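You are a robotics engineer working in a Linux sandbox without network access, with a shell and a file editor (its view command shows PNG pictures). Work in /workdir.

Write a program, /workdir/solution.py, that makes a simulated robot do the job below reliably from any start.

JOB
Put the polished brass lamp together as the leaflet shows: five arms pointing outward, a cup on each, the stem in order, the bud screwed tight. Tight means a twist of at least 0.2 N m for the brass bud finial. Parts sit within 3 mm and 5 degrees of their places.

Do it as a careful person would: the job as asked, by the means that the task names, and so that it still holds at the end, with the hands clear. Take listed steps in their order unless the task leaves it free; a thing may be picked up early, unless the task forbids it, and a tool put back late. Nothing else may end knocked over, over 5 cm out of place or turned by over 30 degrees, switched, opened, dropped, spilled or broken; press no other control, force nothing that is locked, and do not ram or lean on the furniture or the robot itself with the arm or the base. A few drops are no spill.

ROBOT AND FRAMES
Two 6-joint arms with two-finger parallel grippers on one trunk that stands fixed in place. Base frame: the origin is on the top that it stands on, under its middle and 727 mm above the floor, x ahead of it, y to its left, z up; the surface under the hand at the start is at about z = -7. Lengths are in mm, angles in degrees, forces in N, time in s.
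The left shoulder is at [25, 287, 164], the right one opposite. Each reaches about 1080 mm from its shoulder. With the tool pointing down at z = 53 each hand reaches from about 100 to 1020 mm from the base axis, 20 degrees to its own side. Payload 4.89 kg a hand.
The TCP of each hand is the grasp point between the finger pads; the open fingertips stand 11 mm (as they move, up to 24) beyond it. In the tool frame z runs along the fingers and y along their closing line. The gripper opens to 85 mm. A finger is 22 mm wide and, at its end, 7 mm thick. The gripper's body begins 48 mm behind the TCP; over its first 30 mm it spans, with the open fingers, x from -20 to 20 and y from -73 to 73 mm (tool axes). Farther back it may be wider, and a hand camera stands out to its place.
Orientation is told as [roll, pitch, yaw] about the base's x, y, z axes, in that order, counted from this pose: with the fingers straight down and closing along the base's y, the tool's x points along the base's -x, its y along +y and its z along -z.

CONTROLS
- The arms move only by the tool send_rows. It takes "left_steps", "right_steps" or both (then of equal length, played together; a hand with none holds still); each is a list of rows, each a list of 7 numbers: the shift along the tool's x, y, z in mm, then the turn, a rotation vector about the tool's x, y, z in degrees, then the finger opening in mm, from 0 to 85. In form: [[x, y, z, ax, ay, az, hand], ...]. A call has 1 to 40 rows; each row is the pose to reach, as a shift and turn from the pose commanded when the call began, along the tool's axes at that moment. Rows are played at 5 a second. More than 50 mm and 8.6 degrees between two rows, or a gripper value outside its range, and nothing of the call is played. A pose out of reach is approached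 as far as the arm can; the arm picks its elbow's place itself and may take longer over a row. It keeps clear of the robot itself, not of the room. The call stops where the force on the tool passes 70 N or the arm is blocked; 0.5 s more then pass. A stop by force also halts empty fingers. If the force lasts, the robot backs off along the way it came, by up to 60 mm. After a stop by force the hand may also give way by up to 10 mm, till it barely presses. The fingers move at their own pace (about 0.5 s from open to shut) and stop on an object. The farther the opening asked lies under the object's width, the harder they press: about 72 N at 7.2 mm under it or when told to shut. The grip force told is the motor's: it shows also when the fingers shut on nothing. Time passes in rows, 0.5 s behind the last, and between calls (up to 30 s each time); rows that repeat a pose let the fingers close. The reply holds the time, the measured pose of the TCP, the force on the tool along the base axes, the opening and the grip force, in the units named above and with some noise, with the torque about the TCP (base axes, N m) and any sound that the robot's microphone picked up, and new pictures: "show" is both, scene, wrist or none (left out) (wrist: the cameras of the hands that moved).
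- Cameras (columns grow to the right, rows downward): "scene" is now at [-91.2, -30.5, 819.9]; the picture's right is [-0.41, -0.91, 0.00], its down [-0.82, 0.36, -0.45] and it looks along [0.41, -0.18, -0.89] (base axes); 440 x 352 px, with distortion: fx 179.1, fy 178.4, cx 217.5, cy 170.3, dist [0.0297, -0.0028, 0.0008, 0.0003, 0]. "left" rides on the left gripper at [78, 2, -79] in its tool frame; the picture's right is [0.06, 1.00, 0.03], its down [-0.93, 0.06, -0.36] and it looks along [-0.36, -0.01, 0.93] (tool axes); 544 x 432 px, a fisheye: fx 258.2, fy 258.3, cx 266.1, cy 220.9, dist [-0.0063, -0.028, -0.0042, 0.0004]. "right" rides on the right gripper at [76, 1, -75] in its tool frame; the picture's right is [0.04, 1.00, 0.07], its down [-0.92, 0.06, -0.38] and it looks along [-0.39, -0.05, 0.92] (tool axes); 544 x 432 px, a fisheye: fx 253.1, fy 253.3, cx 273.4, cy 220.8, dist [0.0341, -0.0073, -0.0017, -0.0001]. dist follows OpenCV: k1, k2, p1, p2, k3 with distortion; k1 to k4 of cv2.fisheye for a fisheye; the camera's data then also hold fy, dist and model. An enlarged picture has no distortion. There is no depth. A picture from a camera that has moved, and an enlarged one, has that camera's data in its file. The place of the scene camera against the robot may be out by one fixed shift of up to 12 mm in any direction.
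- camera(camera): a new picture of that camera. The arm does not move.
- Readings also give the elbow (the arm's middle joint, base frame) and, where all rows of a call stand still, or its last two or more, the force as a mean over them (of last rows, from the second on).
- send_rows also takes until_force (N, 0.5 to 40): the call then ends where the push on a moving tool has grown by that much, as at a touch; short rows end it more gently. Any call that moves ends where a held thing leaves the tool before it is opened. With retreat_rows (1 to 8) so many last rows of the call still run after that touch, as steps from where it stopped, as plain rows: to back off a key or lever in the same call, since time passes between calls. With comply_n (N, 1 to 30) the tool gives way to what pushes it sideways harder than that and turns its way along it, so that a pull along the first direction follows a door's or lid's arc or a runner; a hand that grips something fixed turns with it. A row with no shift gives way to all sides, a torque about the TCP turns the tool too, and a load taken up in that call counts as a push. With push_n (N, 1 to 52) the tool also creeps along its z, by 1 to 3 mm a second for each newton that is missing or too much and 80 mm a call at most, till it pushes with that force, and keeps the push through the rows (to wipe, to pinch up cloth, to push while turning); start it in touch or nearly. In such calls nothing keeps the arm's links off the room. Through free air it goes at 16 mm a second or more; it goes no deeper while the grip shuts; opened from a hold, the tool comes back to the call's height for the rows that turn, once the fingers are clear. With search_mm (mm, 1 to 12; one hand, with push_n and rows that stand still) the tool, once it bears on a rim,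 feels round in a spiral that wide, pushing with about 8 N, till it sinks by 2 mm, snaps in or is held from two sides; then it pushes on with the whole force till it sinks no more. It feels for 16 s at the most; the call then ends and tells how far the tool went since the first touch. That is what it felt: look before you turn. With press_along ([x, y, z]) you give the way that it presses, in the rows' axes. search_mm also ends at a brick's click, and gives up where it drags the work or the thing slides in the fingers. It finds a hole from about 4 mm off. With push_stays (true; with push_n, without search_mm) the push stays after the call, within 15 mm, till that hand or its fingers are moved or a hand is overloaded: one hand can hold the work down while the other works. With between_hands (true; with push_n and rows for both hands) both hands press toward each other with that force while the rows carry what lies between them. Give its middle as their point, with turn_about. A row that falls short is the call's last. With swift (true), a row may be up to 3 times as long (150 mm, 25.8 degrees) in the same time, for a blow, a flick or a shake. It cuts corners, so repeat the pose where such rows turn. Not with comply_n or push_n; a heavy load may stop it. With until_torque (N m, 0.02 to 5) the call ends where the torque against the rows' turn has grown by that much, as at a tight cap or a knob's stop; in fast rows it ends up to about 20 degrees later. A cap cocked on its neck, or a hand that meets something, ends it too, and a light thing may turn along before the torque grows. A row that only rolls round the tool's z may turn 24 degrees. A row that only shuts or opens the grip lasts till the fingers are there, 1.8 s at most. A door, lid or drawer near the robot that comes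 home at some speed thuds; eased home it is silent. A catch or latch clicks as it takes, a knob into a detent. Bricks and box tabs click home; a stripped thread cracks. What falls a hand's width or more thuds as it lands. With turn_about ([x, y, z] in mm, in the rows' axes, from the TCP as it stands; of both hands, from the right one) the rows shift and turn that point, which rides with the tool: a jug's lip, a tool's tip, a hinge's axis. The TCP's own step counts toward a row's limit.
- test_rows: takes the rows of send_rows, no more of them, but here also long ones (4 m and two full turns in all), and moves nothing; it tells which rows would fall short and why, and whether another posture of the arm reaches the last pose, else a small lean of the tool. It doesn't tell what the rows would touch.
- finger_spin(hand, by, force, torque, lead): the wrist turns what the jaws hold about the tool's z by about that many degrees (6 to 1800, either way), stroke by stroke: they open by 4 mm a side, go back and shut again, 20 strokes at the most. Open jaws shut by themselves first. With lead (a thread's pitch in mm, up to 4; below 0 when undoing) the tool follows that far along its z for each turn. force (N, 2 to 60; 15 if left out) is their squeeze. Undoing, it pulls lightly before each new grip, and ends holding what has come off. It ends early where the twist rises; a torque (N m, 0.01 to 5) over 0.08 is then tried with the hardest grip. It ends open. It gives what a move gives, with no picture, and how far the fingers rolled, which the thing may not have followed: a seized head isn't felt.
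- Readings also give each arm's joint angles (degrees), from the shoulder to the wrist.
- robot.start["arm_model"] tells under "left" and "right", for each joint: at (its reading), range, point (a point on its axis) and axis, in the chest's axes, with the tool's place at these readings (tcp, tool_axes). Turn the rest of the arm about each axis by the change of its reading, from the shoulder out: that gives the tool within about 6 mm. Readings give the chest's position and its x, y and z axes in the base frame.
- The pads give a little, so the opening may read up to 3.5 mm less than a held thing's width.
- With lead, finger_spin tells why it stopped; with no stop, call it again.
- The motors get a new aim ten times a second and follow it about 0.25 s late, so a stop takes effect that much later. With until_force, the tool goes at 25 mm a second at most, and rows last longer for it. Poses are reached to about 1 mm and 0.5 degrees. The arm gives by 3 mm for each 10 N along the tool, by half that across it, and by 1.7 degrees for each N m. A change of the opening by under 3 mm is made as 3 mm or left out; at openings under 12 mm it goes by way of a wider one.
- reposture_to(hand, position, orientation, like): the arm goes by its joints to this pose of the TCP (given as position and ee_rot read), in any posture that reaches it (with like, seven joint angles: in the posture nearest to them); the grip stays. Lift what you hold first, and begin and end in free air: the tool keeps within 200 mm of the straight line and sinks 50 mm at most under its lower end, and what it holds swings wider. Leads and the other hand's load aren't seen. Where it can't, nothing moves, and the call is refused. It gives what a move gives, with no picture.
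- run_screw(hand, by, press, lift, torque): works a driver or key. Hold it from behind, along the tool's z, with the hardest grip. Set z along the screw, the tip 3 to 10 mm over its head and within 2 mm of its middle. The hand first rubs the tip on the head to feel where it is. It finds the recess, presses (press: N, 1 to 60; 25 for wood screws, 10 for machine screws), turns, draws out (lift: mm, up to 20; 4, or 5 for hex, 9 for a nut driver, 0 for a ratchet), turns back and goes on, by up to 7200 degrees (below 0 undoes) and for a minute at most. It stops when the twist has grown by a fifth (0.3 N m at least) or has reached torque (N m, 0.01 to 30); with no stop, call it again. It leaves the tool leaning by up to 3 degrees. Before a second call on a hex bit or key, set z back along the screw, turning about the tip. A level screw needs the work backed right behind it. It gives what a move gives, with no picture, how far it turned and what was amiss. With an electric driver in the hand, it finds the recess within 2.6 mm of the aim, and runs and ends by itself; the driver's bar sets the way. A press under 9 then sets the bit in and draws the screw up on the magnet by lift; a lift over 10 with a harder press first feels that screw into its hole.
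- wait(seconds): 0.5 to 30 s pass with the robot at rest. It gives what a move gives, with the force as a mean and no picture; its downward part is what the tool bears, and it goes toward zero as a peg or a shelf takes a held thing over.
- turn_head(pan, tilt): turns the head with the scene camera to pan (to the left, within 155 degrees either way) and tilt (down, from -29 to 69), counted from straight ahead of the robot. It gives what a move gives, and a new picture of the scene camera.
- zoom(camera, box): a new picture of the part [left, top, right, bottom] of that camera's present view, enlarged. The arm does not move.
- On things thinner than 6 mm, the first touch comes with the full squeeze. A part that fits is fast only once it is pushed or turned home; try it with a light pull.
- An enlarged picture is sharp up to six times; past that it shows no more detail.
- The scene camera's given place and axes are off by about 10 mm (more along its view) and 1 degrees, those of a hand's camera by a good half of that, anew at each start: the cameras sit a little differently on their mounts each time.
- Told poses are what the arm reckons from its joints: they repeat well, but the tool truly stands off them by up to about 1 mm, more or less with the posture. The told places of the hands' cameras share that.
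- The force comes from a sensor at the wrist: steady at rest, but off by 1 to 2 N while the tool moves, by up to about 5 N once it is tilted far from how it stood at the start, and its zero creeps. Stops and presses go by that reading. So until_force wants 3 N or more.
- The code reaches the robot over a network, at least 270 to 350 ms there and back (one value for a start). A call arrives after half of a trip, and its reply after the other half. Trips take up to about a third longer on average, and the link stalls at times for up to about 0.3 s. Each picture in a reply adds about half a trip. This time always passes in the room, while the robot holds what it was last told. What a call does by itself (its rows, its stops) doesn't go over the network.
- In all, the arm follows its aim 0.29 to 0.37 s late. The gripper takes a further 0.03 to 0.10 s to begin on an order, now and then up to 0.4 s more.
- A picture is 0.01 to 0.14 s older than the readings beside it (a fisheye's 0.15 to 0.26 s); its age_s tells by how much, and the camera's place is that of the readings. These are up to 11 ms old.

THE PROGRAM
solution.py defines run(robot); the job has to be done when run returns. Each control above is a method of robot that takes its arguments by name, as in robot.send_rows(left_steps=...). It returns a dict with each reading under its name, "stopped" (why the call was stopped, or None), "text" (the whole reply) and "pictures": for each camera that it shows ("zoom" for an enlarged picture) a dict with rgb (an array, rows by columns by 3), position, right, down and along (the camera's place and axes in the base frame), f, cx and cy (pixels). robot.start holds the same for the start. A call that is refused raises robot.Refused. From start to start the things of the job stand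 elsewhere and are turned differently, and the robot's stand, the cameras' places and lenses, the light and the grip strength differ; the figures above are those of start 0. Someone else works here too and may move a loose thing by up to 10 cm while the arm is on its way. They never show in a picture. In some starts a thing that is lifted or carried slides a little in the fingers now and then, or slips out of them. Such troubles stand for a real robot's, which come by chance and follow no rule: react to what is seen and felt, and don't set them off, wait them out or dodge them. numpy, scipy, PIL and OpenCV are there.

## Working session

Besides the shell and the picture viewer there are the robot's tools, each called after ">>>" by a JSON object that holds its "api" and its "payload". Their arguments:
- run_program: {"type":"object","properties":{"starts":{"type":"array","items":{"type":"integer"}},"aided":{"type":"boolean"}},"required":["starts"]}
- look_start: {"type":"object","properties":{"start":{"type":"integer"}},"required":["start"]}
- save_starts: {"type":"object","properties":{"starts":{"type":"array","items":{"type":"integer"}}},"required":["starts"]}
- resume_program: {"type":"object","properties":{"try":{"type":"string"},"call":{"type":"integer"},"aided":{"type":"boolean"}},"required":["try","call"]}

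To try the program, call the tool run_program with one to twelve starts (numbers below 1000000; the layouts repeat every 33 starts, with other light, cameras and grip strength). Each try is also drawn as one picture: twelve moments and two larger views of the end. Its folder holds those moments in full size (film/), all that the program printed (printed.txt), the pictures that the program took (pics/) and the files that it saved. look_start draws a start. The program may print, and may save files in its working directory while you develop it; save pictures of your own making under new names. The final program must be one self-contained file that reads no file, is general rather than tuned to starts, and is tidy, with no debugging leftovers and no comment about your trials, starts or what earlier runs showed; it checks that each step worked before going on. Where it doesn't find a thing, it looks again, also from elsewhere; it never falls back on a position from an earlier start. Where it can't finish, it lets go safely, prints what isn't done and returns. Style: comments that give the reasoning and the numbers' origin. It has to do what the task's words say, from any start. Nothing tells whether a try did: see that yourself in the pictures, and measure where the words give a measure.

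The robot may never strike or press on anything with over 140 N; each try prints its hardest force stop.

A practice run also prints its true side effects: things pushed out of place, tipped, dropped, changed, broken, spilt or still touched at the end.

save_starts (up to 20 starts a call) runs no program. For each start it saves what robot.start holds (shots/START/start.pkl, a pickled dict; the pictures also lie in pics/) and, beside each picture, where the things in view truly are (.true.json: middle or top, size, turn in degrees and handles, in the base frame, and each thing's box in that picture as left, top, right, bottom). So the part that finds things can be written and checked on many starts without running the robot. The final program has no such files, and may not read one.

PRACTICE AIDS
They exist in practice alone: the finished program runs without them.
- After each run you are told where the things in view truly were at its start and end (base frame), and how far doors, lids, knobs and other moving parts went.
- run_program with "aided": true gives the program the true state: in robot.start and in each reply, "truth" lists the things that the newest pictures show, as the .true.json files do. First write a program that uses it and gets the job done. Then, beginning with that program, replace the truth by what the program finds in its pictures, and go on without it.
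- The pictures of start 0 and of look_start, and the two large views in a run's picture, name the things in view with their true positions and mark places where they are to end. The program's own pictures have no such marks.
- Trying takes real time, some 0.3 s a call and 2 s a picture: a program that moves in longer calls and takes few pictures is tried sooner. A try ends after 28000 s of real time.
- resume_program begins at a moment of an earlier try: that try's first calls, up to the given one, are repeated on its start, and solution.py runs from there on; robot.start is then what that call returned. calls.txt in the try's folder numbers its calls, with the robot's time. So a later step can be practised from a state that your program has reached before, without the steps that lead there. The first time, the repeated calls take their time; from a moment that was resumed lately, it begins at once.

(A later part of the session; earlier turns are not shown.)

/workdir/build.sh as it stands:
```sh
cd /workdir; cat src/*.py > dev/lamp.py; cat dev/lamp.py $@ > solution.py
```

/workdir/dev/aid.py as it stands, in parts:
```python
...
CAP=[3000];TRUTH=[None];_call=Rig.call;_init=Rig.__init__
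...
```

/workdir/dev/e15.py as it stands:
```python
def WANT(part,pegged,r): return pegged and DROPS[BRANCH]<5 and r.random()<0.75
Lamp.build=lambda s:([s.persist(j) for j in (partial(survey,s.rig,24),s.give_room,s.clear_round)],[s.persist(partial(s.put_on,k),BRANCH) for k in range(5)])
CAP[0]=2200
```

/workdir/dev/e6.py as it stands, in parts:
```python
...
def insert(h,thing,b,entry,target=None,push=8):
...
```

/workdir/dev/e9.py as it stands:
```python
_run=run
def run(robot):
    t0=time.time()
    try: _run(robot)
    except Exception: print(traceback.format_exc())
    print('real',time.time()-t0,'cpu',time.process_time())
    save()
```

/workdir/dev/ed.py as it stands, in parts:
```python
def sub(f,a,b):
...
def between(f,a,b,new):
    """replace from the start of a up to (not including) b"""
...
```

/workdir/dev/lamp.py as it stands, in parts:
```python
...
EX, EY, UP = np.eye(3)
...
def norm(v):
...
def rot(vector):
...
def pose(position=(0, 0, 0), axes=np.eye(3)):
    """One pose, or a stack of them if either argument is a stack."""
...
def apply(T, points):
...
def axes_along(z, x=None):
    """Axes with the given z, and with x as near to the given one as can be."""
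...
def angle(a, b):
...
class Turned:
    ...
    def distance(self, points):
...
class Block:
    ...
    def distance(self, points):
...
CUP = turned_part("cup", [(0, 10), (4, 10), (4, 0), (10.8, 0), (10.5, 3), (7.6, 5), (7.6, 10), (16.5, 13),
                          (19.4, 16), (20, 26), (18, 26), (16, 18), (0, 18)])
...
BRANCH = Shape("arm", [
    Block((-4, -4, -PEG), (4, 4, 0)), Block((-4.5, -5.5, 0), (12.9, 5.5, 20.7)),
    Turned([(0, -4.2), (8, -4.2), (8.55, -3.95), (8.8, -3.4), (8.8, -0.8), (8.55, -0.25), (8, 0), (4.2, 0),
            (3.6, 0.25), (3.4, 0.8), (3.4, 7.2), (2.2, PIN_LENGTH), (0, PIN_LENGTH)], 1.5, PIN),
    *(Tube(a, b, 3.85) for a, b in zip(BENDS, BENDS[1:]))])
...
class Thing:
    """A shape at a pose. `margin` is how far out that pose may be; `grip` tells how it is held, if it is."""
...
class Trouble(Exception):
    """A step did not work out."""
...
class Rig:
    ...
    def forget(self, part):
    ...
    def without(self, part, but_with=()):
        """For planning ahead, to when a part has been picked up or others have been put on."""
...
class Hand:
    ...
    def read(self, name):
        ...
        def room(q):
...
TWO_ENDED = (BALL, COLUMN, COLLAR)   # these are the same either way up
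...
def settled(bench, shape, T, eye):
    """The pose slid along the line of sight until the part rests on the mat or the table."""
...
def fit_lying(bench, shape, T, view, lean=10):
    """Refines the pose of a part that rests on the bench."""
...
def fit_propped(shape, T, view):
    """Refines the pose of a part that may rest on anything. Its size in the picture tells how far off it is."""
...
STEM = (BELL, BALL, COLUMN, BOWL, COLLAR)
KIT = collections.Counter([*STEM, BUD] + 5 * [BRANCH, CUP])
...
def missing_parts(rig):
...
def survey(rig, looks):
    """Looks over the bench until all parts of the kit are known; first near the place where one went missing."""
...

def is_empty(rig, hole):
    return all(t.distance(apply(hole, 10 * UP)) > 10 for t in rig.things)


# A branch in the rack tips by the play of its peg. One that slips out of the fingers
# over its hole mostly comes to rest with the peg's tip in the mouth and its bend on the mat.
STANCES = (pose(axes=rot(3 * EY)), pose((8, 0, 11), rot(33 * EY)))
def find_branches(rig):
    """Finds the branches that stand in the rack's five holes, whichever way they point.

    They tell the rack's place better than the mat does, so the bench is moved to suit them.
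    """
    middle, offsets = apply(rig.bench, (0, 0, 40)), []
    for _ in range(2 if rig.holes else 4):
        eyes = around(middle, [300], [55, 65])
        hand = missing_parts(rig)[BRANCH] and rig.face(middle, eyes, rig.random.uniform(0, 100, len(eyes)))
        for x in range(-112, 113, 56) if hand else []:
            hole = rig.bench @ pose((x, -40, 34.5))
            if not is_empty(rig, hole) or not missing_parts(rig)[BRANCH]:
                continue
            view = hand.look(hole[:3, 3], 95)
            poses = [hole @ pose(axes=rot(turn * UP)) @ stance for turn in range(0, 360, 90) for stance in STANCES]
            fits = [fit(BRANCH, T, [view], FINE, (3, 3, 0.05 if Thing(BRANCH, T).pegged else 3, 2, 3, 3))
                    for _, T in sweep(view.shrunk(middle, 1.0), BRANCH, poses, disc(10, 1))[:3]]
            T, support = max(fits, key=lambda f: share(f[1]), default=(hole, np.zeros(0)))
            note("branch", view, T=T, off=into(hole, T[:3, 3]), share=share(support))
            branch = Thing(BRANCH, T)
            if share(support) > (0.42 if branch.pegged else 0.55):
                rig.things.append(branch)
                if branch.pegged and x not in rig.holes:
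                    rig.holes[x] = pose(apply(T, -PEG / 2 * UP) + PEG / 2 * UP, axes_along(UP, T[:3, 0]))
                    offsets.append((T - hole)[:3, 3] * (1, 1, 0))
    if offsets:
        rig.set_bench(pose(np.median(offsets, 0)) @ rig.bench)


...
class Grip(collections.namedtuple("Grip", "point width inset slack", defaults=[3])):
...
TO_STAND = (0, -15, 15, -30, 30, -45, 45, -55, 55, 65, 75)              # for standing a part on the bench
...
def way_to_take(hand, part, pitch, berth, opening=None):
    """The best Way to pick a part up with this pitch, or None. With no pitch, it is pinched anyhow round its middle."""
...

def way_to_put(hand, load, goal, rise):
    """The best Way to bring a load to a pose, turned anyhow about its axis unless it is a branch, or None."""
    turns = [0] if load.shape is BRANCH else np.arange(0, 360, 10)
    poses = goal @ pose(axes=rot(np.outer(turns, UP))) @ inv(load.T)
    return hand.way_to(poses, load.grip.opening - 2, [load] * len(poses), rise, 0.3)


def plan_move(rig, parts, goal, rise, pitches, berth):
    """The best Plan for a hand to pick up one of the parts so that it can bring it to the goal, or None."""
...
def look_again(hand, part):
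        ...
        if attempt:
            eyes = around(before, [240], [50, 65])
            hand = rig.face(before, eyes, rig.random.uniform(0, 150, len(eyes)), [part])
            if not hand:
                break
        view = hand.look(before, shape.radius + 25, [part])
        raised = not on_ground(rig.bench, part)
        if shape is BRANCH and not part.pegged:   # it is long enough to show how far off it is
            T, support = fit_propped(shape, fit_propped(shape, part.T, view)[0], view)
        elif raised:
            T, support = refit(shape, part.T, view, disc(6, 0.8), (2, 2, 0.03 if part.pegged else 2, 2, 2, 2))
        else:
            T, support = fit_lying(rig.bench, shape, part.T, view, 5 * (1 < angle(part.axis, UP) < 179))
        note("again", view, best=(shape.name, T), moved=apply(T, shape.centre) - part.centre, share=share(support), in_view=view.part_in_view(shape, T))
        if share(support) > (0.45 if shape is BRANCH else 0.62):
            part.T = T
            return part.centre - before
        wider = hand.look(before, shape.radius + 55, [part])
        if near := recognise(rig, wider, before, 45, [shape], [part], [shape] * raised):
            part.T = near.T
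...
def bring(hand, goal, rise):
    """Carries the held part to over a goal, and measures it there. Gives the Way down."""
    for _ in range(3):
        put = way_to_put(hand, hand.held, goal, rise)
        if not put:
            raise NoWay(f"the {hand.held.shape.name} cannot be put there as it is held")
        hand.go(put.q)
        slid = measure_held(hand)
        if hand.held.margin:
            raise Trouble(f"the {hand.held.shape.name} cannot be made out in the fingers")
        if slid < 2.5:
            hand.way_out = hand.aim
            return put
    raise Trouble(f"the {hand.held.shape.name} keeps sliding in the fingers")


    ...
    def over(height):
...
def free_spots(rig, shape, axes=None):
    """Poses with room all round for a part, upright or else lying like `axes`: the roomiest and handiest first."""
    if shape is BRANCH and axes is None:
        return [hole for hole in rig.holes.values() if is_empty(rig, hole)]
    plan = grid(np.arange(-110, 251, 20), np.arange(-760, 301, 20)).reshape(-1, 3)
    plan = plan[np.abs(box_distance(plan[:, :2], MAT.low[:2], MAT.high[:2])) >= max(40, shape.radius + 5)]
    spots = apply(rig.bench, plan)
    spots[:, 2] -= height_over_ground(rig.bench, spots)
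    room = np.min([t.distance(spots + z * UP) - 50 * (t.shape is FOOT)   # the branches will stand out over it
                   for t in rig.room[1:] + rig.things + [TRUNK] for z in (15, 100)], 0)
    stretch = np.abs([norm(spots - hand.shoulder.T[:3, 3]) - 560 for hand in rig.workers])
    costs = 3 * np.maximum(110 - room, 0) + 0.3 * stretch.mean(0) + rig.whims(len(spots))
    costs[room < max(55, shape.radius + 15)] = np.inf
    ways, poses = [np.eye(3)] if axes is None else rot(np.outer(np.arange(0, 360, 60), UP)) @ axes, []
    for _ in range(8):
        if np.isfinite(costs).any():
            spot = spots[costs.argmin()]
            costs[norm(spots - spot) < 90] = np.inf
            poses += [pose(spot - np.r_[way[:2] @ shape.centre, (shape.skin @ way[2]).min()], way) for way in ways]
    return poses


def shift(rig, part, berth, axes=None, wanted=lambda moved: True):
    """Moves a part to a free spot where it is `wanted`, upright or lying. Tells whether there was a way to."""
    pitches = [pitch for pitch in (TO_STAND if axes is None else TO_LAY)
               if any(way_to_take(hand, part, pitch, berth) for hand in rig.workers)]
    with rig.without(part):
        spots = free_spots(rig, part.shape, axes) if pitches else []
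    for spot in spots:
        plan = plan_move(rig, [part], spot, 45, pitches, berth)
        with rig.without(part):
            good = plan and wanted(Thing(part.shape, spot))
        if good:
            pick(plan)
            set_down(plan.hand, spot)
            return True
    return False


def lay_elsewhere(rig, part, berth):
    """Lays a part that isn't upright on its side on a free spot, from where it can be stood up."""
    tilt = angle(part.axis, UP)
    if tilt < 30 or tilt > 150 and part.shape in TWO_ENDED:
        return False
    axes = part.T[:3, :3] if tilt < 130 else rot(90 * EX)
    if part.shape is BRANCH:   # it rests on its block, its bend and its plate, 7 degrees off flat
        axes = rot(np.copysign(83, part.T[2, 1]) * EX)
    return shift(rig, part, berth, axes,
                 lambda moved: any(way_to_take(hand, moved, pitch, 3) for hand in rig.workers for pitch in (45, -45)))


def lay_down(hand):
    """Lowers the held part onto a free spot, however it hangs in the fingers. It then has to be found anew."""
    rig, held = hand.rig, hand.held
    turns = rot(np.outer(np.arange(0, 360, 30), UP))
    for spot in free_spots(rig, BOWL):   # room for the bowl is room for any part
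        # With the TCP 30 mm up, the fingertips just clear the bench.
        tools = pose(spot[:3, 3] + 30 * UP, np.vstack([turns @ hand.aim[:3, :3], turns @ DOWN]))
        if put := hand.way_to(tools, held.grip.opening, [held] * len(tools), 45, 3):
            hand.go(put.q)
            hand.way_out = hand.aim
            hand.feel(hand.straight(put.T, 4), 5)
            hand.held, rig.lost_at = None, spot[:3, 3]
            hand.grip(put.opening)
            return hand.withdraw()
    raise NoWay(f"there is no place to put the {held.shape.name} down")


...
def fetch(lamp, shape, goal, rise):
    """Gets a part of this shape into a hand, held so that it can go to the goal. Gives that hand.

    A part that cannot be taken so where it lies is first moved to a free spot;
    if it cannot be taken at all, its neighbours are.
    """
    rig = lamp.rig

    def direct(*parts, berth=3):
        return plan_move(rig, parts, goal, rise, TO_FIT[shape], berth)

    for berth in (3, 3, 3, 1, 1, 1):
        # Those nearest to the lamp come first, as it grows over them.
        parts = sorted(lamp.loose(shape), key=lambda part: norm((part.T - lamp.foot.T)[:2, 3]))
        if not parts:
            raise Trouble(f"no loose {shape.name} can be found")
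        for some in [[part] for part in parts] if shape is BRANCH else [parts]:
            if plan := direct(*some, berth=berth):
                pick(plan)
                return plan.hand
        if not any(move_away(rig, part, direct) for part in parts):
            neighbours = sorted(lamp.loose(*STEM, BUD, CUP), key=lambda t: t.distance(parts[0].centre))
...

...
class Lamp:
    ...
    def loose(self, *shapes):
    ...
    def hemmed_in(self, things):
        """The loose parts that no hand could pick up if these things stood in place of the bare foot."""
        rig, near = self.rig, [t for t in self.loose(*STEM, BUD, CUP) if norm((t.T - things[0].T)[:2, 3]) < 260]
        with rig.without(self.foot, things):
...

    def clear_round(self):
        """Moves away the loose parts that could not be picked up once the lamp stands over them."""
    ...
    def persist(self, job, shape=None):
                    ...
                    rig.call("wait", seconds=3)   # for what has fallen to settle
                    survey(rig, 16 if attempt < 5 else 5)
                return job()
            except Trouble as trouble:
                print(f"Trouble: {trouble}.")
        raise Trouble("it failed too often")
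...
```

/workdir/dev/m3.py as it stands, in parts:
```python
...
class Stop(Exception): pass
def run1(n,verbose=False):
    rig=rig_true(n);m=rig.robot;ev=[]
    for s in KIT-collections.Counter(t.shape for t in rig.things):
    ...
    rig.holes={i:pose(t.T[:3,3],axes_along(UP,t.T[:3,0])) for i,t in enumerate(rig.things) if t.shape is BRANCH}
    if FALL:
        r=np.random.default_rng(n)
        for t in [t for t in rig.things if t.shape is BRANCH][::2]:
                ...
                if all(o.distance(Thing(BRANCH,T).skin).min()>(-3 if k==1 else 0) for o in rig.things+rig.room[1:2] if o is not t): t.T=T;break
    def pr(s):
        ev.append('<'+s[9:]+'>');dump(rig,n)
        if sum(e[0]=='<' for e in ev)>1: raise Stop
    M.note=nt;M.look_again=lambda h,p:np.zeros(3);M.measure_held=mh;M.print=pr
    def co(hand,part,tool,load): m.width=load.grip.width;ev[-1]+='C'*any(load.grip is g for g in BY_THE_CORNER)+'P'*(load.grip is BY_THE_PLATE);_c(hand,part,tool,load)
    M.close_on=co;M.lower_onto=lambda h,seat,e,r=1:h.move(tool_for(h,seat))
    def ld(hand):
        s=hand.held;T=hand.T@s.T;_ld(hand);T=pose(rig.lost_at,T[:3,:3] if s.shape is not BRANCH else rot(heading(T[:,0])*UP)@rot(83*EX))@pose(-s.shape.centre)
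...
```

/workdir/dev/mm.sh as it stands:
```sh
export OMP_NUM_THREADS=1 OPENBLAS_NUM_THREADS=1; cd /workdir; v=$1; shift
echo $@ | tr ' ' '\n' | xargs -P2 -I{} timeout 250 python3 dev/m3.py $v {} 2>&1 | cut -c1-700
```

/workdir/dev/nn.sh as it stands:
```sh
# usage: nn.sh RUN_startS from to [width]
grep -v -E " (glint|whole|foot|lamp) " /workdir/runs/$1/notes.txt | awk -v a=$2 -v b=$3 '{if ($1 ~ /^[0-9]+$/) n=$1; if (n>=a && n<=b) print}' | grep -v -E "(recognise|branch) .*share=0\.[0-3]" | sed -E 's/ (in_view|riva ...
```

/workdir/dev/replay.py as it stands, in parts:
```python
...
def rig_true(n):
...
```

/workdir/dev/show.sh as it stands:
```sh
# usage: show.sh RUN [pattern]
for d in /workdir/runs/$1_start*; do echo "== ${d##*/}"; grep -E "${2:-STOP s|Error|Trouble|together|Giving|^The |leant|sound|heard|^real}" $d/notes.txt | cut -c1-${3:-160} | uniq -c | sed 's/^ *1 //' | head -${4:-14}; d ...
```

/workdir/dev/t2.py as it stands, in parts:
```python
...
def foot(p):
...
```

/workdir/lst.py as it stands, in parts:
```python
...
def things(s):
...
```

```bash
cd /workdir; python3 - <<'E'
import sys; sys.path.insert(0,'dev')
from ed import *
sub(6,'''        return [hole for hole in rig.holes.values() if is_empty(rig, hole)]
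''','''        poses = [hole @ pose(axes=rot(turn * UP)) for turn in (0, 180) for hole in rig.holes.values()]
        return [T for T in poses if all(t.distance(apply(T, shape.skin)).min() > 8 for t in rig.things)]
''')
between(6,'''def lay_elsewhere''','''def lay_down''','''def lay_elsewhere(rig, part, berth, wanted):
    """Lays a part that isn't upright on its side on a free spot, where it is `wanted` or can be stood up from."""
    def helps(moved):
        pitches = [pitch for pitch in (45, -45) if any(way_to_take(hand, moved, pitch, 3) for hand in rig.workers)]
        return pitches and (wanted(moved) or any(plan_move(rig, [moved], spot, 45, pitches, 3)
                                                 for spot in free_spots(rig, part.shape)))

    tilt = angle(part.axis, UP)
    if part.shape is BRANCH:   # it rests on its block, its bend and its plate, 7 degrees off flat
        return not part.pegged and shift(rig, part, berth, rot(np.copysign(83, part.T[2, 1]) * EX), helps)
    if tilt < 30 or tilt > 150 and part.shape in TWO_ENDED:
        return False
    return shift(rig, part, berth, part.T[:3, :3] if tilt < 130 else rot(90 * EX), helps)


''')
sub(6,"def shift(rig, part, berth, axes=None, wanted=lambda moved: True):","def shift(rig, part, berth, axes, wanted):")
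sub(6,"lay_elsewhere(rig, part, berth)\n","lay_elsewhere(rig, part, berth, wanted)\n")
sub(6,'''        # Those nearest to the lamp come first, as it grows over them.
        parts = sorted(lamp.loose(shape), key=lambda part: norm((part.T - lamp.foot.T)[:2, 3]))
''','''        # A fallen branch, which suits only some sockets, comes first; then those that the lamp will grow over.
        parts = sorted(lamp.loose(shape), key=lambda part: (part.pegged, norm((part.T - lamp.foot.T)[:2, 3])))
''')
between(5,'''def is_empty''','''# A branch in the rack tips''','')
sub(5,"            if not is_empty(rig, hole) or not missing_parts(rig)[BRANCH]:","            if any(t.distance(apply(hole, 10 * UP)) < 10 for t in rig.things) or not missing_parts(rig)[BRANCH]:")
between(7,'''        rig, near = self.rig, [t for t in self.loose(*STEM''','''    def clear_round''','''        def can_take(part):
            pitches = [None] if part.shape is BRANCH else TO_STAND
            return any(way_to_take(hand, part, pitch, 1) for pitch in pitches for hand in self.rig.workers)

        near = [t for t in self.loose(*KIT) if not t.pegged and norm((t.T - things[0].T)[:2, 3]) < 260]
        with self.rig.without(self.foot, things):
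            return [part for part in near if not can_take(part)]

''')
sub(7,'''                    survey(rig, 16 if attempt < 5 else 5)
''','''                    survey(rig, 16 if attempt < 5 else 5)
                    if shape is BRANCH and attempt < 3:
                        self.clear_round()
''')
s=open('dev/m3.py').read()
i=s.index("    if FALL:\n");j=s.index("    def pr(s):")
s=s[:i]+'''    r=np.random.default_rng(n);drops=[0]
    def fall(hand,t):
        k=r.integers(3);H=pose(t.T[:3,3],axes_along(UP,t.T[:3,0]));ev[-1]='| K%d'%k;rig.forget(t);t=Thing(BRANCH,H@STANCES[1])
        for _ in range(200*(k>0)):
            sg=r.choice([-1,1])
            if k==1: T=H@pose((10,-sg*r.uniform(8,18),8),rot(sg*r.uniform(0,20)*UP)@rot(25*EY)@rot(sg*80*EX))
            else:
                T=pose(t.centre+np.r_[r.uniform(-60,60,2),0],rot(r.uniform(0,360)*UP)@rot(sg*83*EX))@pose(-BRANCH.centre);T=settled(rig.bench,BRANCH,T,T[:3,3]+1e5*UP)
            if all(o.distance(Thing(BRANCH,T).skin).min()+o.margin>(-3 if k==1 else 0) for o in rig.things+rig.room[1:3]): t.T=T;break
        rig.things.append(t);rig.lost_at=t.centre;raise Trouble('DROP')
'''+s[j:]
s=s.replace("    def pr(s):\n","    def pr(s):\n        if 'DROP' in s: return\n")
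s=s.replace("def co(hand,part,tool,load): m.width","def co(hand,part,tool,load):\n        if FALL and part.pegged and drops[0]<=len(L.parts): drops[0]=len(L.parts)+1;fall(hand,part)\n        m.width")
s=s.replace("rig=rig_true(n)","rig=rig_true(n%33)")
open('dev/m3.py','w').write(s)
E
sh build.sh dev/aid.py dev/e9.py; sh dev/mm.sh f 0 1 2 3 4 5 6 7 8 9 10 11
```

```text
0 ok 6 25s rbud2 | K2 rarm27 larm43C | K0 rarm50 | K0 larm50 | K1 larm54!699C
1 ok 10 62s rcolum0 rbud33 | K1 rarm21 | K2 rarm28 rarm35!654C | K0 rarm21 larm36C | K0 larm51C larm0!ROUGH rarm53C
2 ok 8 39s rbud15 | K2 larm28 | K0 rarm51C | K0 larm50 larm7P rarm33C | K2 rarm7P rarm59C
4 ok 5 33s | K2 larm43C | K1 rarm44C | K1 rarm46C | K1 larm38C | K0 larm50
3 ok 8 65s rbud2 | K2 rarm26 | K1 rarm26 larm54C | K2 rarm38C rarm30 larm28C | K1 larm60!623C ('left', [45, 26, 61, 66, 79, -155], ([], 'self', 60, 'low', 271), [35, -19, 43, 78, 85, -141], ([], 'self', 60, 'low', 477), 'other', [76, -16, 103, 88, 135, 115])
Traceback (most recent call last):
  File "/workdir/dev/m3.py", line 60, in <module>
    for n in sys.argv[2:]: run1(int(n),sys.argv[1] in 'vf')
                           ~~~~^^^^^^^^^^^^^^^^^^^^^^^^^^^^
  File "/workdir/dev/m3.py", line 56, in run1
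    try: L.build();L.stand_back();r='ok'
         ~~~~~~~^^
  File "/workdir/dev/m3.py", line 53, in <lambda>
    if FALL: Lamp.build=lambda s:([s.persist(j) for j in (s.give_room,s.clear_round)],[s.persist(partial(s.put_on,k),BRANCH) for k in range(5)])
                                   ~~~~~~~~~^^^
  File "/workdir/dev/lamp.py", line 2150, in persist
    return job()
  File "/workdir/dev/lamp.py", line 1984, in give_room
    if not any(self.carry_foot(hand, spot) for spot in spots for hand in rig.workers):
           ~~~^^^^^^^^^^^^^^^^^^^^^^^^^^^^^^^^^^^^^^^^^^^^^^^^^^^^^^^^^^^^^^^^^^^^^^^
  File "/workdir/dev/lamp.py", line 1984, in <genexpr>
    if not any(self.carry_foot(hand, spot) for spot in spots for hand in rig.workers):
               ~~~~~~~~~~~~~~~^^^^^^^^^^^^
  File "/workdir/dev/lamp.py", line 2002, in carry_foot
    close_on(hand, foot, take.T, Thing(FOOT, inv(take.T) @ foot.T, grip=GRIPS[FOOT]))
    ~~~~~~~~^^^^^^^^^^^^^^^^^^^^^^^^^^^^^^^^^^^^^^^^^^^^^^^^^^^^^^^^^^^^^^^^^^^^^^^^^
  File "/workdir/dev/m3.py", line 47, in co
    m.width=load.grip.width;ev[-1]+='C'*any(load.grip is g for g in BY_THE_CORNER)+'P'*(load.grip is BY_THE_PLATE);_c(hand,part,tool,load)
                            ~~^^^^
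IndexError: list index out of range
5 ok 6 41s | K2 rarm26 | K0 rarm50C | K0 rarm50 | K0 larm50 larm0!ROUGH rarm59C
8 ok 5 55s | K2 rarm26 | K1 larm54C | K1 larm54!644C rarm41C | K0 rarm50
7 ok 7 67s | K2 rarm19 | K0 rarm50 | K0 rarm50 | K0 larm50 rarm18P | K2 larm13P rarm59C
9 ok 5 32s | K1 rarm38C | K2 larm43C | K2 larm26 larm33C | K0 larm50C
10 ok 8 47s rbud13 | K2 rarm27 | K2 rarm27 | K2 larm53C ('right', [59, -30, 90, 60, 89, 0], ([], 'self', 60, 'low', 447), [-10, 10, 83, 38, 53, -114], ([], 'self', 60, 'low', 327), 'other', [53, 24, 65, 65, 107, 146]) NOSIDE rarm7P rarm53C rarm7P rarm53C
11 ok 9 53s lball15 | K0 larm50 | K0 larm50C | K2 larm19 | K2 larm28C larm17 larm0!ROUGH ('right', [38, 40, 87, 182, 54, -51], ([('walls', 12.5)], 'self', 60, 'low', 161), [120, 0, 125, 125, 90, 0], ([], 'self', 60, 'low', 92), 'other', [-25, 27, 88, 116, 90, -66]) larm18P | K0 larm50C NOSIDE
```

```bash
cd /workdir; sed -i 's/m=rig.robot;ev=\[\]/m=rig.robot;ev=["-"]/' dev/m3.py; sh build.sh dev/aid.py dev/e14.py dev/e15.py dev/e9.py; python3 -c "import solution"; python3 -m pyflakes dev/lamp.py 2>&1 | grep -v "'note'" | head
```

```text
python3.13: No module named pyflakes
```

>>> {"api": "run_program", "payload": {"starts": [46,51,64,65,62,52], "aided": true}}

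```text
start 46: the program ran to its end; ended at 683 s after 269 calls; force stops 0; side effects: none; picture: runs/033_start46/film.png
truly, at the start (base frame, mm): branch lamp foot middle [289.0, 57.0, 134.0], turned 9.0 degrees; brass lamp arm middle [256.0, 317.0, 39.0], turned 82.0 degrees; brass lamp arm middle [311.0, 309.0, 39.0], turned 82.0 degrees; brass lamp arm middle [367.0, 301.0, 39.0], turned 82.0 degrees; brass lamp arm middle [422.0, 293.0, 39.0], turned 82.0 degrees; brass lamp arm middle [477.0, 285.0, 39.0], turned 82.0 degrees; small oil cup middle [209.0, 439.0, 7.0], turned -77.0 degrees; small oil cup middle [429.0, 414.0, 14.0], turned -93.0 degrees; small oil cup middle [414.0, 457.0, 14.0], turned -173.0 degrees; small oil cup middle [309.0, 208.0, 14.0], turned 83.0 degrees; small oil cup middle [481.0, 47.0, 14.0], turned -179.0 degrees; brass bell piece middle [159.0, -297.0, 14.0], turned -174.0 degrees; brass ball piece middle [488.0, 393.0, 15.0], turned -56.0 degrees; brass column middle [260.0, -248.0, 27.0], turned 82.0 degrees; large oil bowl middle [416.0, -218.0, 18.0], turned 10.0 degrees; brass collar middle [329.0, -97.0, 9.0], turned -149.0 degrees
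truly, at the end (base frame, mm): branch lamp foot middle [289.0, 57.0, 134.0], turned 9.0 degrees; brass lamp arm middle [357.0, 47.0, 103.0], turned -9.0 degrees; brass lamp arm middle [300.0, -11.0, 103.0], turned -81.0 degrees; brass lamp arm middle [227.0, 26.0, 103.0], turned -153.0 degrees; brass lamp arm middle [239.0, 106.0, 103.0], turned 135.0 degrees; brass lamp arm middle [320.0, 119.0, 103.0], turned 63.0 degrees; small oil cup middle [209.0, 439.0, 7.0], turned -77.0 degrees; small oil cup middle [429.0, 414.0, 14.0], turned -93.0 degrees; small oil cup middle [415.0, 457.0, 14.0], turned -173.0 degrees; small oil cup middle [309.0, 208.0, 14.0], turned 83.0 degrees; small oil cup middle [481.0, 47.0, 14.0], turned -179.0 degrees; brass bell piece middle [159.0, -297.0, 14.0], turned -174.0 degrees; brass ball piece middle [488.0, 394.0, 15.0], turned -56.0 degrees; brass column middle [260.0, -248.0, 27.0], turned 82.0 degrees; large oil bowl middle [416.0, -218.0, 18.0], turned 10.0 degrees; brass collar middle [329.0, -97.0, 9.0], turned -149.0 degrees

start 51: the program ran to its end; ended at 1111 s after 416 calls; force stops 0; side effects: none; picture: runs/033_start51/film.png
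truly, at the start (base frame, mm): branch lamp foot middle [313.0, -112.0, 140.0], turned -13.0 degrees; brass lamp arm middle [218.0, 161.0, 44.0], turned 87.0 degrees; brass lamp arm middle [274.0, 158.0, 44.0], turned 87.0 degrees; brass lamp arm middle [330.0, 155.0, 44.0], turned 87.0 degrees; brass lamp arm middle [386.0, 152.0, 44.0], turned 87.0 degrees; brass lamp arm middle [441.0, 148.0, 44.0], turned 87.0 degrees; small oil cup middle [212.0, 289.0, 20.0], turned 101.0 degrees; small oil cup middle [438.0, -84.0, 20.0], turned -55.0 degrees; small oil cup middle [323.0, 269.0, 20.0], turned -100.0 degrees; small oil cup middle [362.0, 327.0, 20.0], turned 90.0 degrees; small oil cup middle [179.0, -314.0, 20.0], turned 21.0 degrees; brass bell piece middle [454.0, 308.0, 20.0], turned 45.0 degrees; brass ball piece middle [281.0, 66.0, 21.0], turned 18.0 degrees; brass column middle [164.0, -256.0, 33.0], turned 114.0 degrees; large oil bowl middle [327.0, -410.0, 24.0], turned 146.0 degrees; brass collar middle [337.0, 35.0, 15.0], turned -91.0 degrees
truly, at the end (base frame, mm): branch lamp foot middle [313.0, -112.0, 140.0], turned -13.0 degrees; brass lamp arm middle [373.0, -148.0, 108.0], turned -31.0 degrees; brass lamp arm middle [286.0, -48.0, 108.0], turned 113.0 degrees; brass lamp arm middle [298.0, -180.0, 108.0], turned -103.0 degrees; brass lamp arm middle [366.0, -66.0, 108.0], turned 41.0 degrees; brass lamp arm middle [244.0, -118.0, 108.0], turned -175.0 degrees; small oil cup middle [212.0, 289.0, 20.0], turned 101.0 degrees; small oil cup middle [438.0, -84.0, 20.0], turned -55.0 degrees; small oil cup middle [323.0, 269.0, 20.0], turned -100.0 degrees; small oil cup middle [362.0, 327.0, 20.0], turned 90.0 degrees; small oil cup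 middle [179.0, -314.0, 20.0], turned 21.0 degrees; brass bell piece middle [454.0, 308.0, 20.0], turned 45.0 degrees; brass ball piece middle [281.0, 66.0, 21.0], turned 18.0 degrees; brass column middle [164.0, -256.0, 33.0], turned 114.0 degrees; large oil bowl middle [327.0, -410.0, 24.0], turned 146.0 degrees; brass collar middle [337.0, 35.0, 15.0], turned -91.0 degrees

start 64: the program ran to its end; ended at 1715 s after 542 calls; force stops 0; side effects: none; picture: runs/033_start64/film.png
truly, at the start (base frame, mm): branch lamp foot middle [316.0, -115.0, 137.0], turned -13.0 degrees; brass lamp arm middle [192.0, 109.0, 41.0], turned 101.0 degrees; brass lamp arm middle [247.0, 119.0, 40.0], turned 101.0 degrees; brass lamp arm middle [302.0, 129.0, 41.0], turned 101.0 degrees; brass lamp arm middle [357.0, 140.0, 40.0], turned 101.0 degrees; brass lamp arm middle [412.0, 150.0, 41.0], turned 101.0 degrees; small oil cup middle [61.0, 154.0, 7.0], turned -149.0 degrees; small oil cup middle [228.0, 287.0, 16.0], turned 37.0 degrees; small oil cup middle [154.0, -15.0, 10.0], turned -94.0 degrees; small oil cup middle [310.0, -503.0, 16.0], turned -63.0 degrees; small oil cup middle [281.0, 297.0, 16.0], turned -176.0 degrees; brass bell piece middle [390.0, 310.0, 16.0], turned 135.0 degrees; brass ball piece middle [561.0, -24.0, 8.0], turned -52.0 degrees; brass column middle [509.0, -451.0, 29.0], turned -27.0 degrees; large oil bowl middle [531.0, -367.0, 20.0], turned -171.0 degrees; brass collar middle [389.0, -328.0, 11.0], turned 162.0 degrees
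truly, at the end (base frame, mm): branch lamp foot middle [316.0, -115.0, 137.0], turned -13.0 degrees; brass lamp arm middle [290.0, -51.0, 105.0], turned 113.0 degrees; brass lamp arm middle [300.0, -183.0, 105.0], turned -103.0 degrees; brass lamp arm middle [247.0, -121.0, 105.0], turned -175.0 degrees; brass lamp arm middle [376.0, -151.0, 105.0], turned -31.0 degrees; brass lamp arm middle [369.0, -70.0, 105.0], turned 41.0 degrees; small oil cup middle [61.0, 154.0, 7.0], turned -149.0 degrees; small oil cup middle [228.0, 287.0, 16.0], turned 37.0 degrees; small oil cup middle [154.0, -15.0, 10.0], turned -94.0 degrees; small oil cup middle [310.0, -503.0, 16.0], turned -63.0 degrees; small oil cup middle [281.0, 297.0, 16.0], turned -176.0 degrees; brass bell piece middle [390.0, 310.0, 16.0], turned 135.0 degrees; brass ball piece middle [561.0, -24.0, 8.0], turned -52.0 degrees; brass column middle [509.0, -451.0, 29.0], turned -27.0 degrees; large oil bowl middle [531.0, -367.0, 20.0], turned -171.0 degrees; brass collar middle [389.0, -328.0, 11.0], turned 162.0 degrees

start 65: the program ran to its end; ended at 828 s after 337 calls; force stops 0; side effects: none; picture: runs/033_start65/film.png
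truly, at the start (base frame, mm): branch lamp foot middle [342.0, -131.0, 140.0], turned 0.0 degrees; brass lamp arm middle [158.0, 114.0, 45.0], turned 101.0 degrees; brass lamp arm middle [213.0, 125.0, 45.0], turned 101.0 degrees; brass lamp arm middle [268.0, 136.0, 45.0], turned 101.0 degrees; brass lamp arm middle [323.0, 147.0, 45.0], turned 101.0 degrees; brass lamp arm middle [378.0, 158.0, 45.0], turned 101.0 degrees; small oil cup middle [33.0, 140.0, 11.0], turned -77.0 degrees; small oil cup middle [155.0, 329.0, 11.0], turned -7.0 degrees; small oil cup middle [328.0, 305.0, 20.0], turned 17.0 degrees; small oil cup middle [300.0, -423.0, 20.0], turned -137.0 degrees; small oil cup middle [315.0, 244.0, 20.0], turned -105.0 degrees; brass bell piece middle [203.0, 36.0, 20.0], turned 48.0 degrees; brass ball piece middle [458.0, -189.0, 21.0], turned -112.0 degrees; brass column middle [359.0, -447.0, 33.0], turned -88.0 degrees; large oil bowl middle [236.0, -331.0, 24.0], turned -24.0 degrees; brass collar middle [359.0, -272.0, 15.0], turned 76.0 degrees
truly, at the end (base frame, mm): branch lamp foot middle [342.0, -131.0, 140.0], turned 0.0 degrees; brass lamp arm middle [302.0, -75.0, 109.0], turned 126.0 degrees; brass lamp arm middle [276.0, -153.0, 109.0], turned -162.0 degrees; brass lamp arm middle [342.0, -201.0, 109.0], turned -90.0 degrees; brass lamp arm middle [408.0, -153.0, 109.0], turned -18.0 degrees; brass lamp arm middle [384.0, -76.0, 109.0], turned 54.0 degrees; small oil cup middle [33.0, 140.0, 11.0], turned -77.0 degrees; small oil cup middle [155.0, 329.0, 11.0], turned -7.0 degrees; small oil cup middle [328.0, 305.0, 20.0], turned 17.0 degrees; small oil cup middle [315.0, 244.0, 20.0], turned -105.0 degrees; brass bell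 piece middle [203.0, 36.0, 20.0], turned 48.0 degrees; brass ball piece middle [458.0, -189.0, 21.0], turned -112.0 degrees; brass collar middle [359.0, -272.0, 15.0], turned 76.0 degrees; brass bud finial middle [555.0, -32.0, 30.0], turned 161.0 degrees; brass lamp leaflet middle [526.0, 281.0, 131.0], turned -78.0 degrees

start 62: the program ran to its end; ended at 819 s after 310 calls; force stops 0; side effects: none; picture: runs/033_start62/film.png
truly, at the start (base frame, mm): branch lamp foot middle [330.0, 3.0, 138.0], turned -75.0 degrees; brass lamp arm middle [225.0, 239.0, 42.0], turned 92.0 degrees; brass lamp arm middle [281.0, 240.0, 42.0], turned 92.0 degrees; brass lamp arm middle [337.0, 242.0, 42.0], turned 92.0 degrees; brass lamp arm middle [393.0, 243.0, 42.0], turned 92.0 degrees; brass lamp arm middle [449.0, 245.0, 42.0], turned 92.0 degrees; small oil cup middle [200.0, 411.0, 18.0], turned 76.0 degrees; small oil cup middle [230.0, 96.0, 18.0], turned -135.0 degrees; small oil cup middle [365.0, 348.0, 18.0], turned 115.0 degrees; small oil cup middle [473.0, 361.0, 18.0], turned -137.0 degrees; small oil cup middle [323.0, 118.0, 18.0], turned 94.0 degrees; brass bell piece middle [152.0, -227.0, 9.0], turned 112.0 degrees; brass ball piece middle [529.0, -163.0, 10.0], turned 148.0 degrees; brass column middle [365.0, -384.0, 31.0], turned -79.0 degrees; large oil bowl middle [408.0, -305.0, 22.0], turned 86.0 degrees; brass collar middle [241.0, -145.0, 13.0], turned -17.0 degrees
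truly, at the end (base frame, mm): branch lamp foot middle [330.0, 2.0, 138.0], turned -75.0 degrees; brass lamp arm middle [292.0, 61.0, 107.0], turned 123.0 degrees; brass lamp arm middle [395.0, -23.0, 107.0], turned -21.0 degrees; brass lamp arm middle [326.0, -67.0, 107.0], turned -93.0 degrees; brass lamp arm middle [263.0, -16.0, 107.0], turned -165.0 degrees; brass lamp arm middle [374.0, 56.0, 107.0], turned 51.0 degrees; small oil cup middle [200.0, 411.0, 18.0], turned 76.0 degrees; small oil cup middle [230.0, 96.0, 18.0], turned -135.0 degrees; small oil cup middle [365.0, 348.0, 18.0], turned 115.0 degrees; small oil cup middle [473.0, 361.0, 18.0], turned -137.0 degrees; small oil cup middle [323.0, 118.0, 18.0], turned 94.0 degrees; brass bell piece middle [152.0, -227.0, 9.0], turned 112.0 degrees; brass ball piece middle [529.0, -163.0, 10.0], turned 148.0 degrees; brass column middle [365.0, -384.0, 31.0], turned -79.0 degrees; large oil bowl middle [408.0, -306.0, 22.0], turned 86.0 degrees; brass collar middle [241.0, -145.0, 13.0], turned -17.0 degrees

start 52: the program ran to its end; ended at 919 s after 378 calls; force stops 0; side effects: none; picture: runs/033_start52/film.png
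truly, at the start (base frame, mm): branch lamp foot middle [336.0, -97.0, 140.0], turned 89.0 degrees; brass lamp arm middle [205.0, 111.0, 44.0], turned 98.0 degrees; brass lamp arm middle [260.0, 120.0, 44.0], turned 98.0 degrees; brass lamp arm middle [315.0, 128.0, 44.0], turned 98.0 degrees; brass lamp arm middle [371.0, 136.0, 44.0], turned 98.0 degrees; brass lamp arm middle [426.0, 144.0, 44.0], turned 98.0 degrees; small oil cup middle [154.0, 305.0, 13.0], turned 119.0 degrees; small oil cup middle [300.0, 287.0, 20.0], turned -96.0 degrees; small oil cup middle [396.0, 376.0, 11.0], turned -1.0 degrees; small oil cup middle [197.0, 25.0, 20.0], turned -38.0 degrees; small oil cup middle [423.0, 46.0, 20.0], turned -170.0 degrees; brass bell piece middle [225.0, -387.0, 16.0], turned 125.0 degrees; brass ball piece middle [411.0, 249.0, 21.0], turned -3.0 degrees; brass column middle [376.0, -345.0, 33.0], turned 116.0 degrees; large oil bowl middle [520.0, -451.0, 24.0], turned -123.0 degrees; brass collar middle [206.0, -234.0, 10.0], turned 168.0 degrees
truly, at the end (base frame, mm): branch lamp foot middle [336.0, -98.0, 140.0], turned 89.0 degrees; brass lamp arm middle [405.0, -99.0, 108.0], turned -1.0 degrees; brass lamp arm middle [279.0, -138.0, 108.0], turned -145.0 degrees; brass lamp arm middle [356.0, -164.0, 108.0], turned -73.0 degrees; brass lamp arm middle [358.0, -32.0, 108.0], turned 71.0 degrees; brass lamp arm middle [280.0, -56.0, 108.0], turned 143.0 degrees; small oil cup middle [154.0, 305.0, 13.0], turned 119.0 degrees; small oil cup middle [197.0, 25.0, 20.0], turned -38.0 degrees; small oil cup middle [423.0, 46.0, 20.0], turned -170.0 degrees; brass bell piece middle [224.0, -387.0, 16.0], turned 125.0 degrees; brass ball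 piece middle [410.0, 249.0, 21.0], turned -3.0 degrees; brass column middle [376.0, -345.0, 33.0], turned 116.0 degrees; large oil bowl middle [520.0, -451.0, 24.0], turned -123.0 degrees; brass collar middle [206.0, -234.0, 10.0], turned 168.0 degrees; brass bud finial middle [566.0, -117.0, 12.0], turned 34.0 degrees
```

```bash
cd /workdir; sh dev/show.sh 033 "STOP s|Error|Trouble|Giving|^The .* was|leant|rss" 110 20 | grep -v DROPPED; grep -c DROPPED runs/033_start*/notes.txt | tr '\n' ' '; for d in runs/033_start*; do echo; echo -n "${d##*_}: "; awk '/ pick .*part=arm/{match($0,/pitch=[^ ]*/);printf " | %s",substr($0,RSTART+6,RLENGTH-6)} / gripped /{printf " %s",$4} / peck /{printf " %s",substr($4,8)} /DROPPED/{printf " D"}' $d/notes.txt; done
```

```text
== 033_start46
      2 Trouble: the arm cannot be put there as it is held.
real rss 213
== 033_start51
      2 Trouble: the arm cannot be put there as it is held.
      2 Trouble: the arm cannot be put there as it is held.
   STOP send_rows stopped in row 8 (left hand): the held thing left the tool; the commanded pose is now the me
Trouble: the arm slipped out of the fingers.
Trouble: the arm lies otherwise than was thought.
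real rss 217
== 033_start52
      2 Trouble: the arm cannot be put there as it is held.
      2 Trouble: the arm cannot be put there as it is held.
real rss 196
== 033_start62
Trouble: the fingers shut to 0 mm, which is not the arm's width.
real rss 215
== 033_start64
Trouble: the fingers shut to 0 mm, which is not the bud's width.
Trouble: the arm lies otherwise than was thought.
Trouble: the arm cannot be got at.
      3 Trouble: the arm lies otherwise than was thought.
Trouble: the arm cannot be got at.
Trouble: the arm lies otherwise than was thought.
real rss 226
== 033_start65
real rss 228
runs/033_start46/notes.txt:5 runs/033_start51/notes.txt:5 runs/033_start52/notes.txt:5 runs/033_start62/notes.txt:5 runs/033_start64/notes.txt:5 runs/033_start65/notes.txt:5 
start46:  | -24 gap=12.1 D | -17 gap=12.1 0.164 | -24 gap=12.1 D | -17 gap=12.1 0.567 | -17 gap=12.1 D | 42 gap=18 13.5 -1.96 | -17 gap=12.1 D | 42 gap=18 -2.64 | -24 gap=12.1 D | -17 gap=12.1 0.366 | -24 gap=12.1 0.087
start51:  | -24 gap=12.1 D | -17 gap=12.1 16 17.3 0.405 | -17 gap=12.1 D | -40 gap=17.9 0.809 | -24 gap=12.1 D | -17 gap=12.1 16.1 17.7 0.581 | -24 gap=12.1 D | -17 gap=12.1 D | -30 gap=17.9 | -24 gap=17.9 0.875 | -24 gap=12.1 0.38 | None gap=9 | -24 gap=12.1 0.959 | -90 | None gap=17.9 | 45 gap=17.9 -0.0635 | -30 gap=12.1 1.61
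start52:  gap=29.6 | -24 gap=12 D | -17 gap=12 -0.0279 | -24 gap=12 0.389 | -24 gap=12 D | -24 gap=12 D | -17 gap=12 0.676 | None gap=9.2 | -24 gap=12 D | -17 gap=12 0.686 | 90 gap=18 | -30 gap=18 16.8 16.8 17 16.8 17 16 17 17 16.8 -0.059 | -24 gap=12 D | -30 gap=18.4 0.461 | -17 gap=12 1.36
start62:  | -24 gap=11.9 D | -17 gap=11.9 0.0445 | -24 gap=11.9 D | -40 gap=18.1 0.369 | -24 gap=11.9 D | -17 gap=11.9 0.12 | -24 gap=11.9 D | None gap=10.8 | -50 gap=18.1 17.5 17.3 17.2 17.4 0.287 | -17 gap=11.9 D | 65 gap=0 | -30 gap=18.1 0.439
start64:  gap=0 gap=29.5 | -24 gap=12.1 D | -17 gap=12.1 0.218 | -24 gap=12.1 D | -24 gap=12.1 D | -24 gap=12.1 D | 55 gap=18 14.7 -0.484 | -17 gap=12.1 D | -17 gap=12.1 0.135 | -17 | -24 gap=12.1 1.15 | None gap=10.8 | 90 gap=17.6 | -24 gap=18.4 1.08 | -17 | 65 | -24 | -17 | 75 gap=17.6 15.7 -1.67 | -24 gap=12.1 0.29
start65:  gap=30.1 | -24 gap=12.2 D | -17 gap=12.2 1.27 | -24 gap=12.2 D | -17 gap=12.2 0.456 | -24 gap=12.2 D | -17 gap=12.2 0.874 | -24 gap=12.2 D | -17 gap=12.2 D | 45 gap=17.9 14.6 14.2 15.3 14.1 -1.62 | -24 gap=12.2 18.1 1.11 | 0 gap=12.2 15.7 16.3 16.3 -0.961 | -24 gap=12.2 1.26
```

```bash
cd /workdir; grep -B4 -m1 "cannot be put" runs/033_start46/notes.txt runs/033_start52/notes.txt | cut -d- -f2- | cut -c1-150; sh dev/nn.sh 033_start64 0 2000 150 | grep -v -E "recognise|DROPPED|side|placed|held|peck" | grep -B3 -E "Trouble" | cut -c1-140
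```

```text
73 369s again best=arm [251.3 285.5 37.4 t30.5 h81.6] moved=[-0.02 -0.13 -0.36] share=0.767 in_view=0.64
74 369s speed v=[-0.01 -0.04 -0.00]
75 379s gripped gap=18 F=[-0.50 -9.60 12.10] off=[2.56 -4.09 -2.78]
76 387s held best=arm [318.6 55.0 267.6 t10.2 h-8.9] moved=[5.54 -0.41 -0.72] turn=[-0.17 -10.27 0.05] share=0.618 gap=[18.00]
runs/033_start46/notes.txt:Trouble: the arm cannot be put there as it is held.
-
130 662s held best=arm [549.6 -269.7 93.2 t83.6 h0.2] moved=[-0.14 0.14 0.19] turn=[-0.49 -0.77 -0.32] share=0.658 gap=[18.00]
131 676s pick side=right part=arm T=[553.5 -300.6 27.2 t127.0 h90.0] out=[0.00 0.00 90.00] cost=315 pitch=-30
132 683s again best=arm [550.0 -270.3 5.1 t81.1 h-0.4] moved=[0.64 -0.59 1.49] share=0.734 in_view=0.662
133 691s gripped gap=18 F=[1.10 0.40 1.30] off=[0.21 -0.25 0.08]
runs/033_start52/notes.txt:Trouble: the arm cannot be put there as it is held.
19 77s branch T=[419.6 111.7 37.3 t3.0 h100.8] s0.432
74 217s again bud [256.8 -312.0 16.9 t88.5 h-130.6] moved=[0.2 0.7 -0.2] s0.793
75 225s gripped gap=0 F=[-0.8 -0.4 -2.5]
Trouble: the fingers shut to 0 mm, which is not the bud's width.
--
191 872s again arm [243.5 104.9 -1.7 t85.9 h137.0] moved=[-1.7 -1.9 -10.6] s0.546
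192 875s again arm [243.7 104.8 -1.9 t84.1 h136.2] moved=[0.6 0.3 -1.5] s0.588
193 875s speed v=[0.1 0.0 -0.0]
Trouble: the arm lies otherwise than was thought.
--
265 1226s gripped gap=17.6 F=[0.5 -1.1 2.3]
268 1260s again arm [527.8 -568.5 1.0 t80.4 h-1.3] moved=[-0.5 -1.9 -1.1] s0.67
269 1268s gripped gap=18.4 F=[-0.5 -1.3 -1.5]
Trouble: the arm cannot be got at.
310 1468s again arm [245.4 106.9 2.1 t78.1 h137.4] moved=[0.2 -0.4 -5.0] s0.623
311 1472s again arm [245.0 106.6 1.3 t78.3 h137.4] moved=[-0.3 -0.2 -0.8] s0.635
312 1472s speed v=[-0.0 -0.0 -0.0]
Trouble: the arm lies otherwise than was thought.
314 1501s again arm [245.6 106.5 8.0 t82.1 h138.0] moved=[0.1 -0.1 2.7] s0.645
315 1505s again arm [245.7 106.5 7.9 t81.8 h138.0] moved=[0.0 -0.0 -0.0] s0.633
316 1505s speed v=[0.0 -0.0 -0.0]
Trouble: the arm lies otherwise than was thought.
318 1520s again arm [241.2 103.5 -12.4 t99.8 h138.4] moved=[-4.6 -3.1 -20.7] s0.671
319 1524s again arm [241.0 103.4 -13.5 t99.8 h138.4] moved=[-0.2 -0.1 -1.1] s0.713
320 1524s speed v=[-0.0 -0.0 -0.0]
Trouble: the arm lies otherwise than was thought.
Trouble: the arm cannot be got at.
337 1569s again arm [245.3 106.6 1.2 t78.1 h137.3] moved=[-0.6 -0.4 -5.4] s0.618
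338 1573s again arm [245.5 106.7 2.0 t77.5 h137.1] moved=[0.3 0.1 0.5] s0.657
339 1573s speed v=[0.1 0.0 0.0]
Trouble: the arm lies otherwise than was thought.
```

```bash
cd /workdir; python3 - <<'E'
import sys; sys.path.insert(0,'dev')
from ed import *
sub(6,'''            T, support = fit_propped(shape, fit_propped(shape, part.T, view)[0], view)
''','''            T, support = fit_propped(shape, fit_propped(shape, part.T, view)[0], view)
            if rig.room[0].distance(apply(T, shape.skin)).min() < -2.5:   # unless too little of it is in view
                T, support = fit_lying(rig.bench, shape, part.T, view, 3)
''')
sub(6,'''def way_to_put(hand, load, goal, rise):''','''def way_to_put(hand, load, goal, rise, berth=0.3):''')
sub(6,"[load] * len(poses), rise, 0.3)","[load] * len(poses), rise, berth)")
sub(6,'''        put = way_to_put(hand, hand.held, goal, rise)
        if not put:''','''        # It never sits quite as planned, which may use up the spare in the hand's girth.
        put = way_to_put(hand, hand.held, goal, rise) or way_to_put(hand, hand.held, goal, rise, -1.5)
        if not put:''')
E
cat > dev/e16.py <<'E'
def WANT(part,pegged,r): return part.shape is not BRANCH and DROPS[part.shape]<(4 if part.shape is CUP else 1) and r.random()<0.8
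CAP[0]=3000
E
sh build.sh dev/aid.py dev/e14.py dev/e16.py dev/e9.py; python3 -c "import solution"
```

```text
(no output)
```

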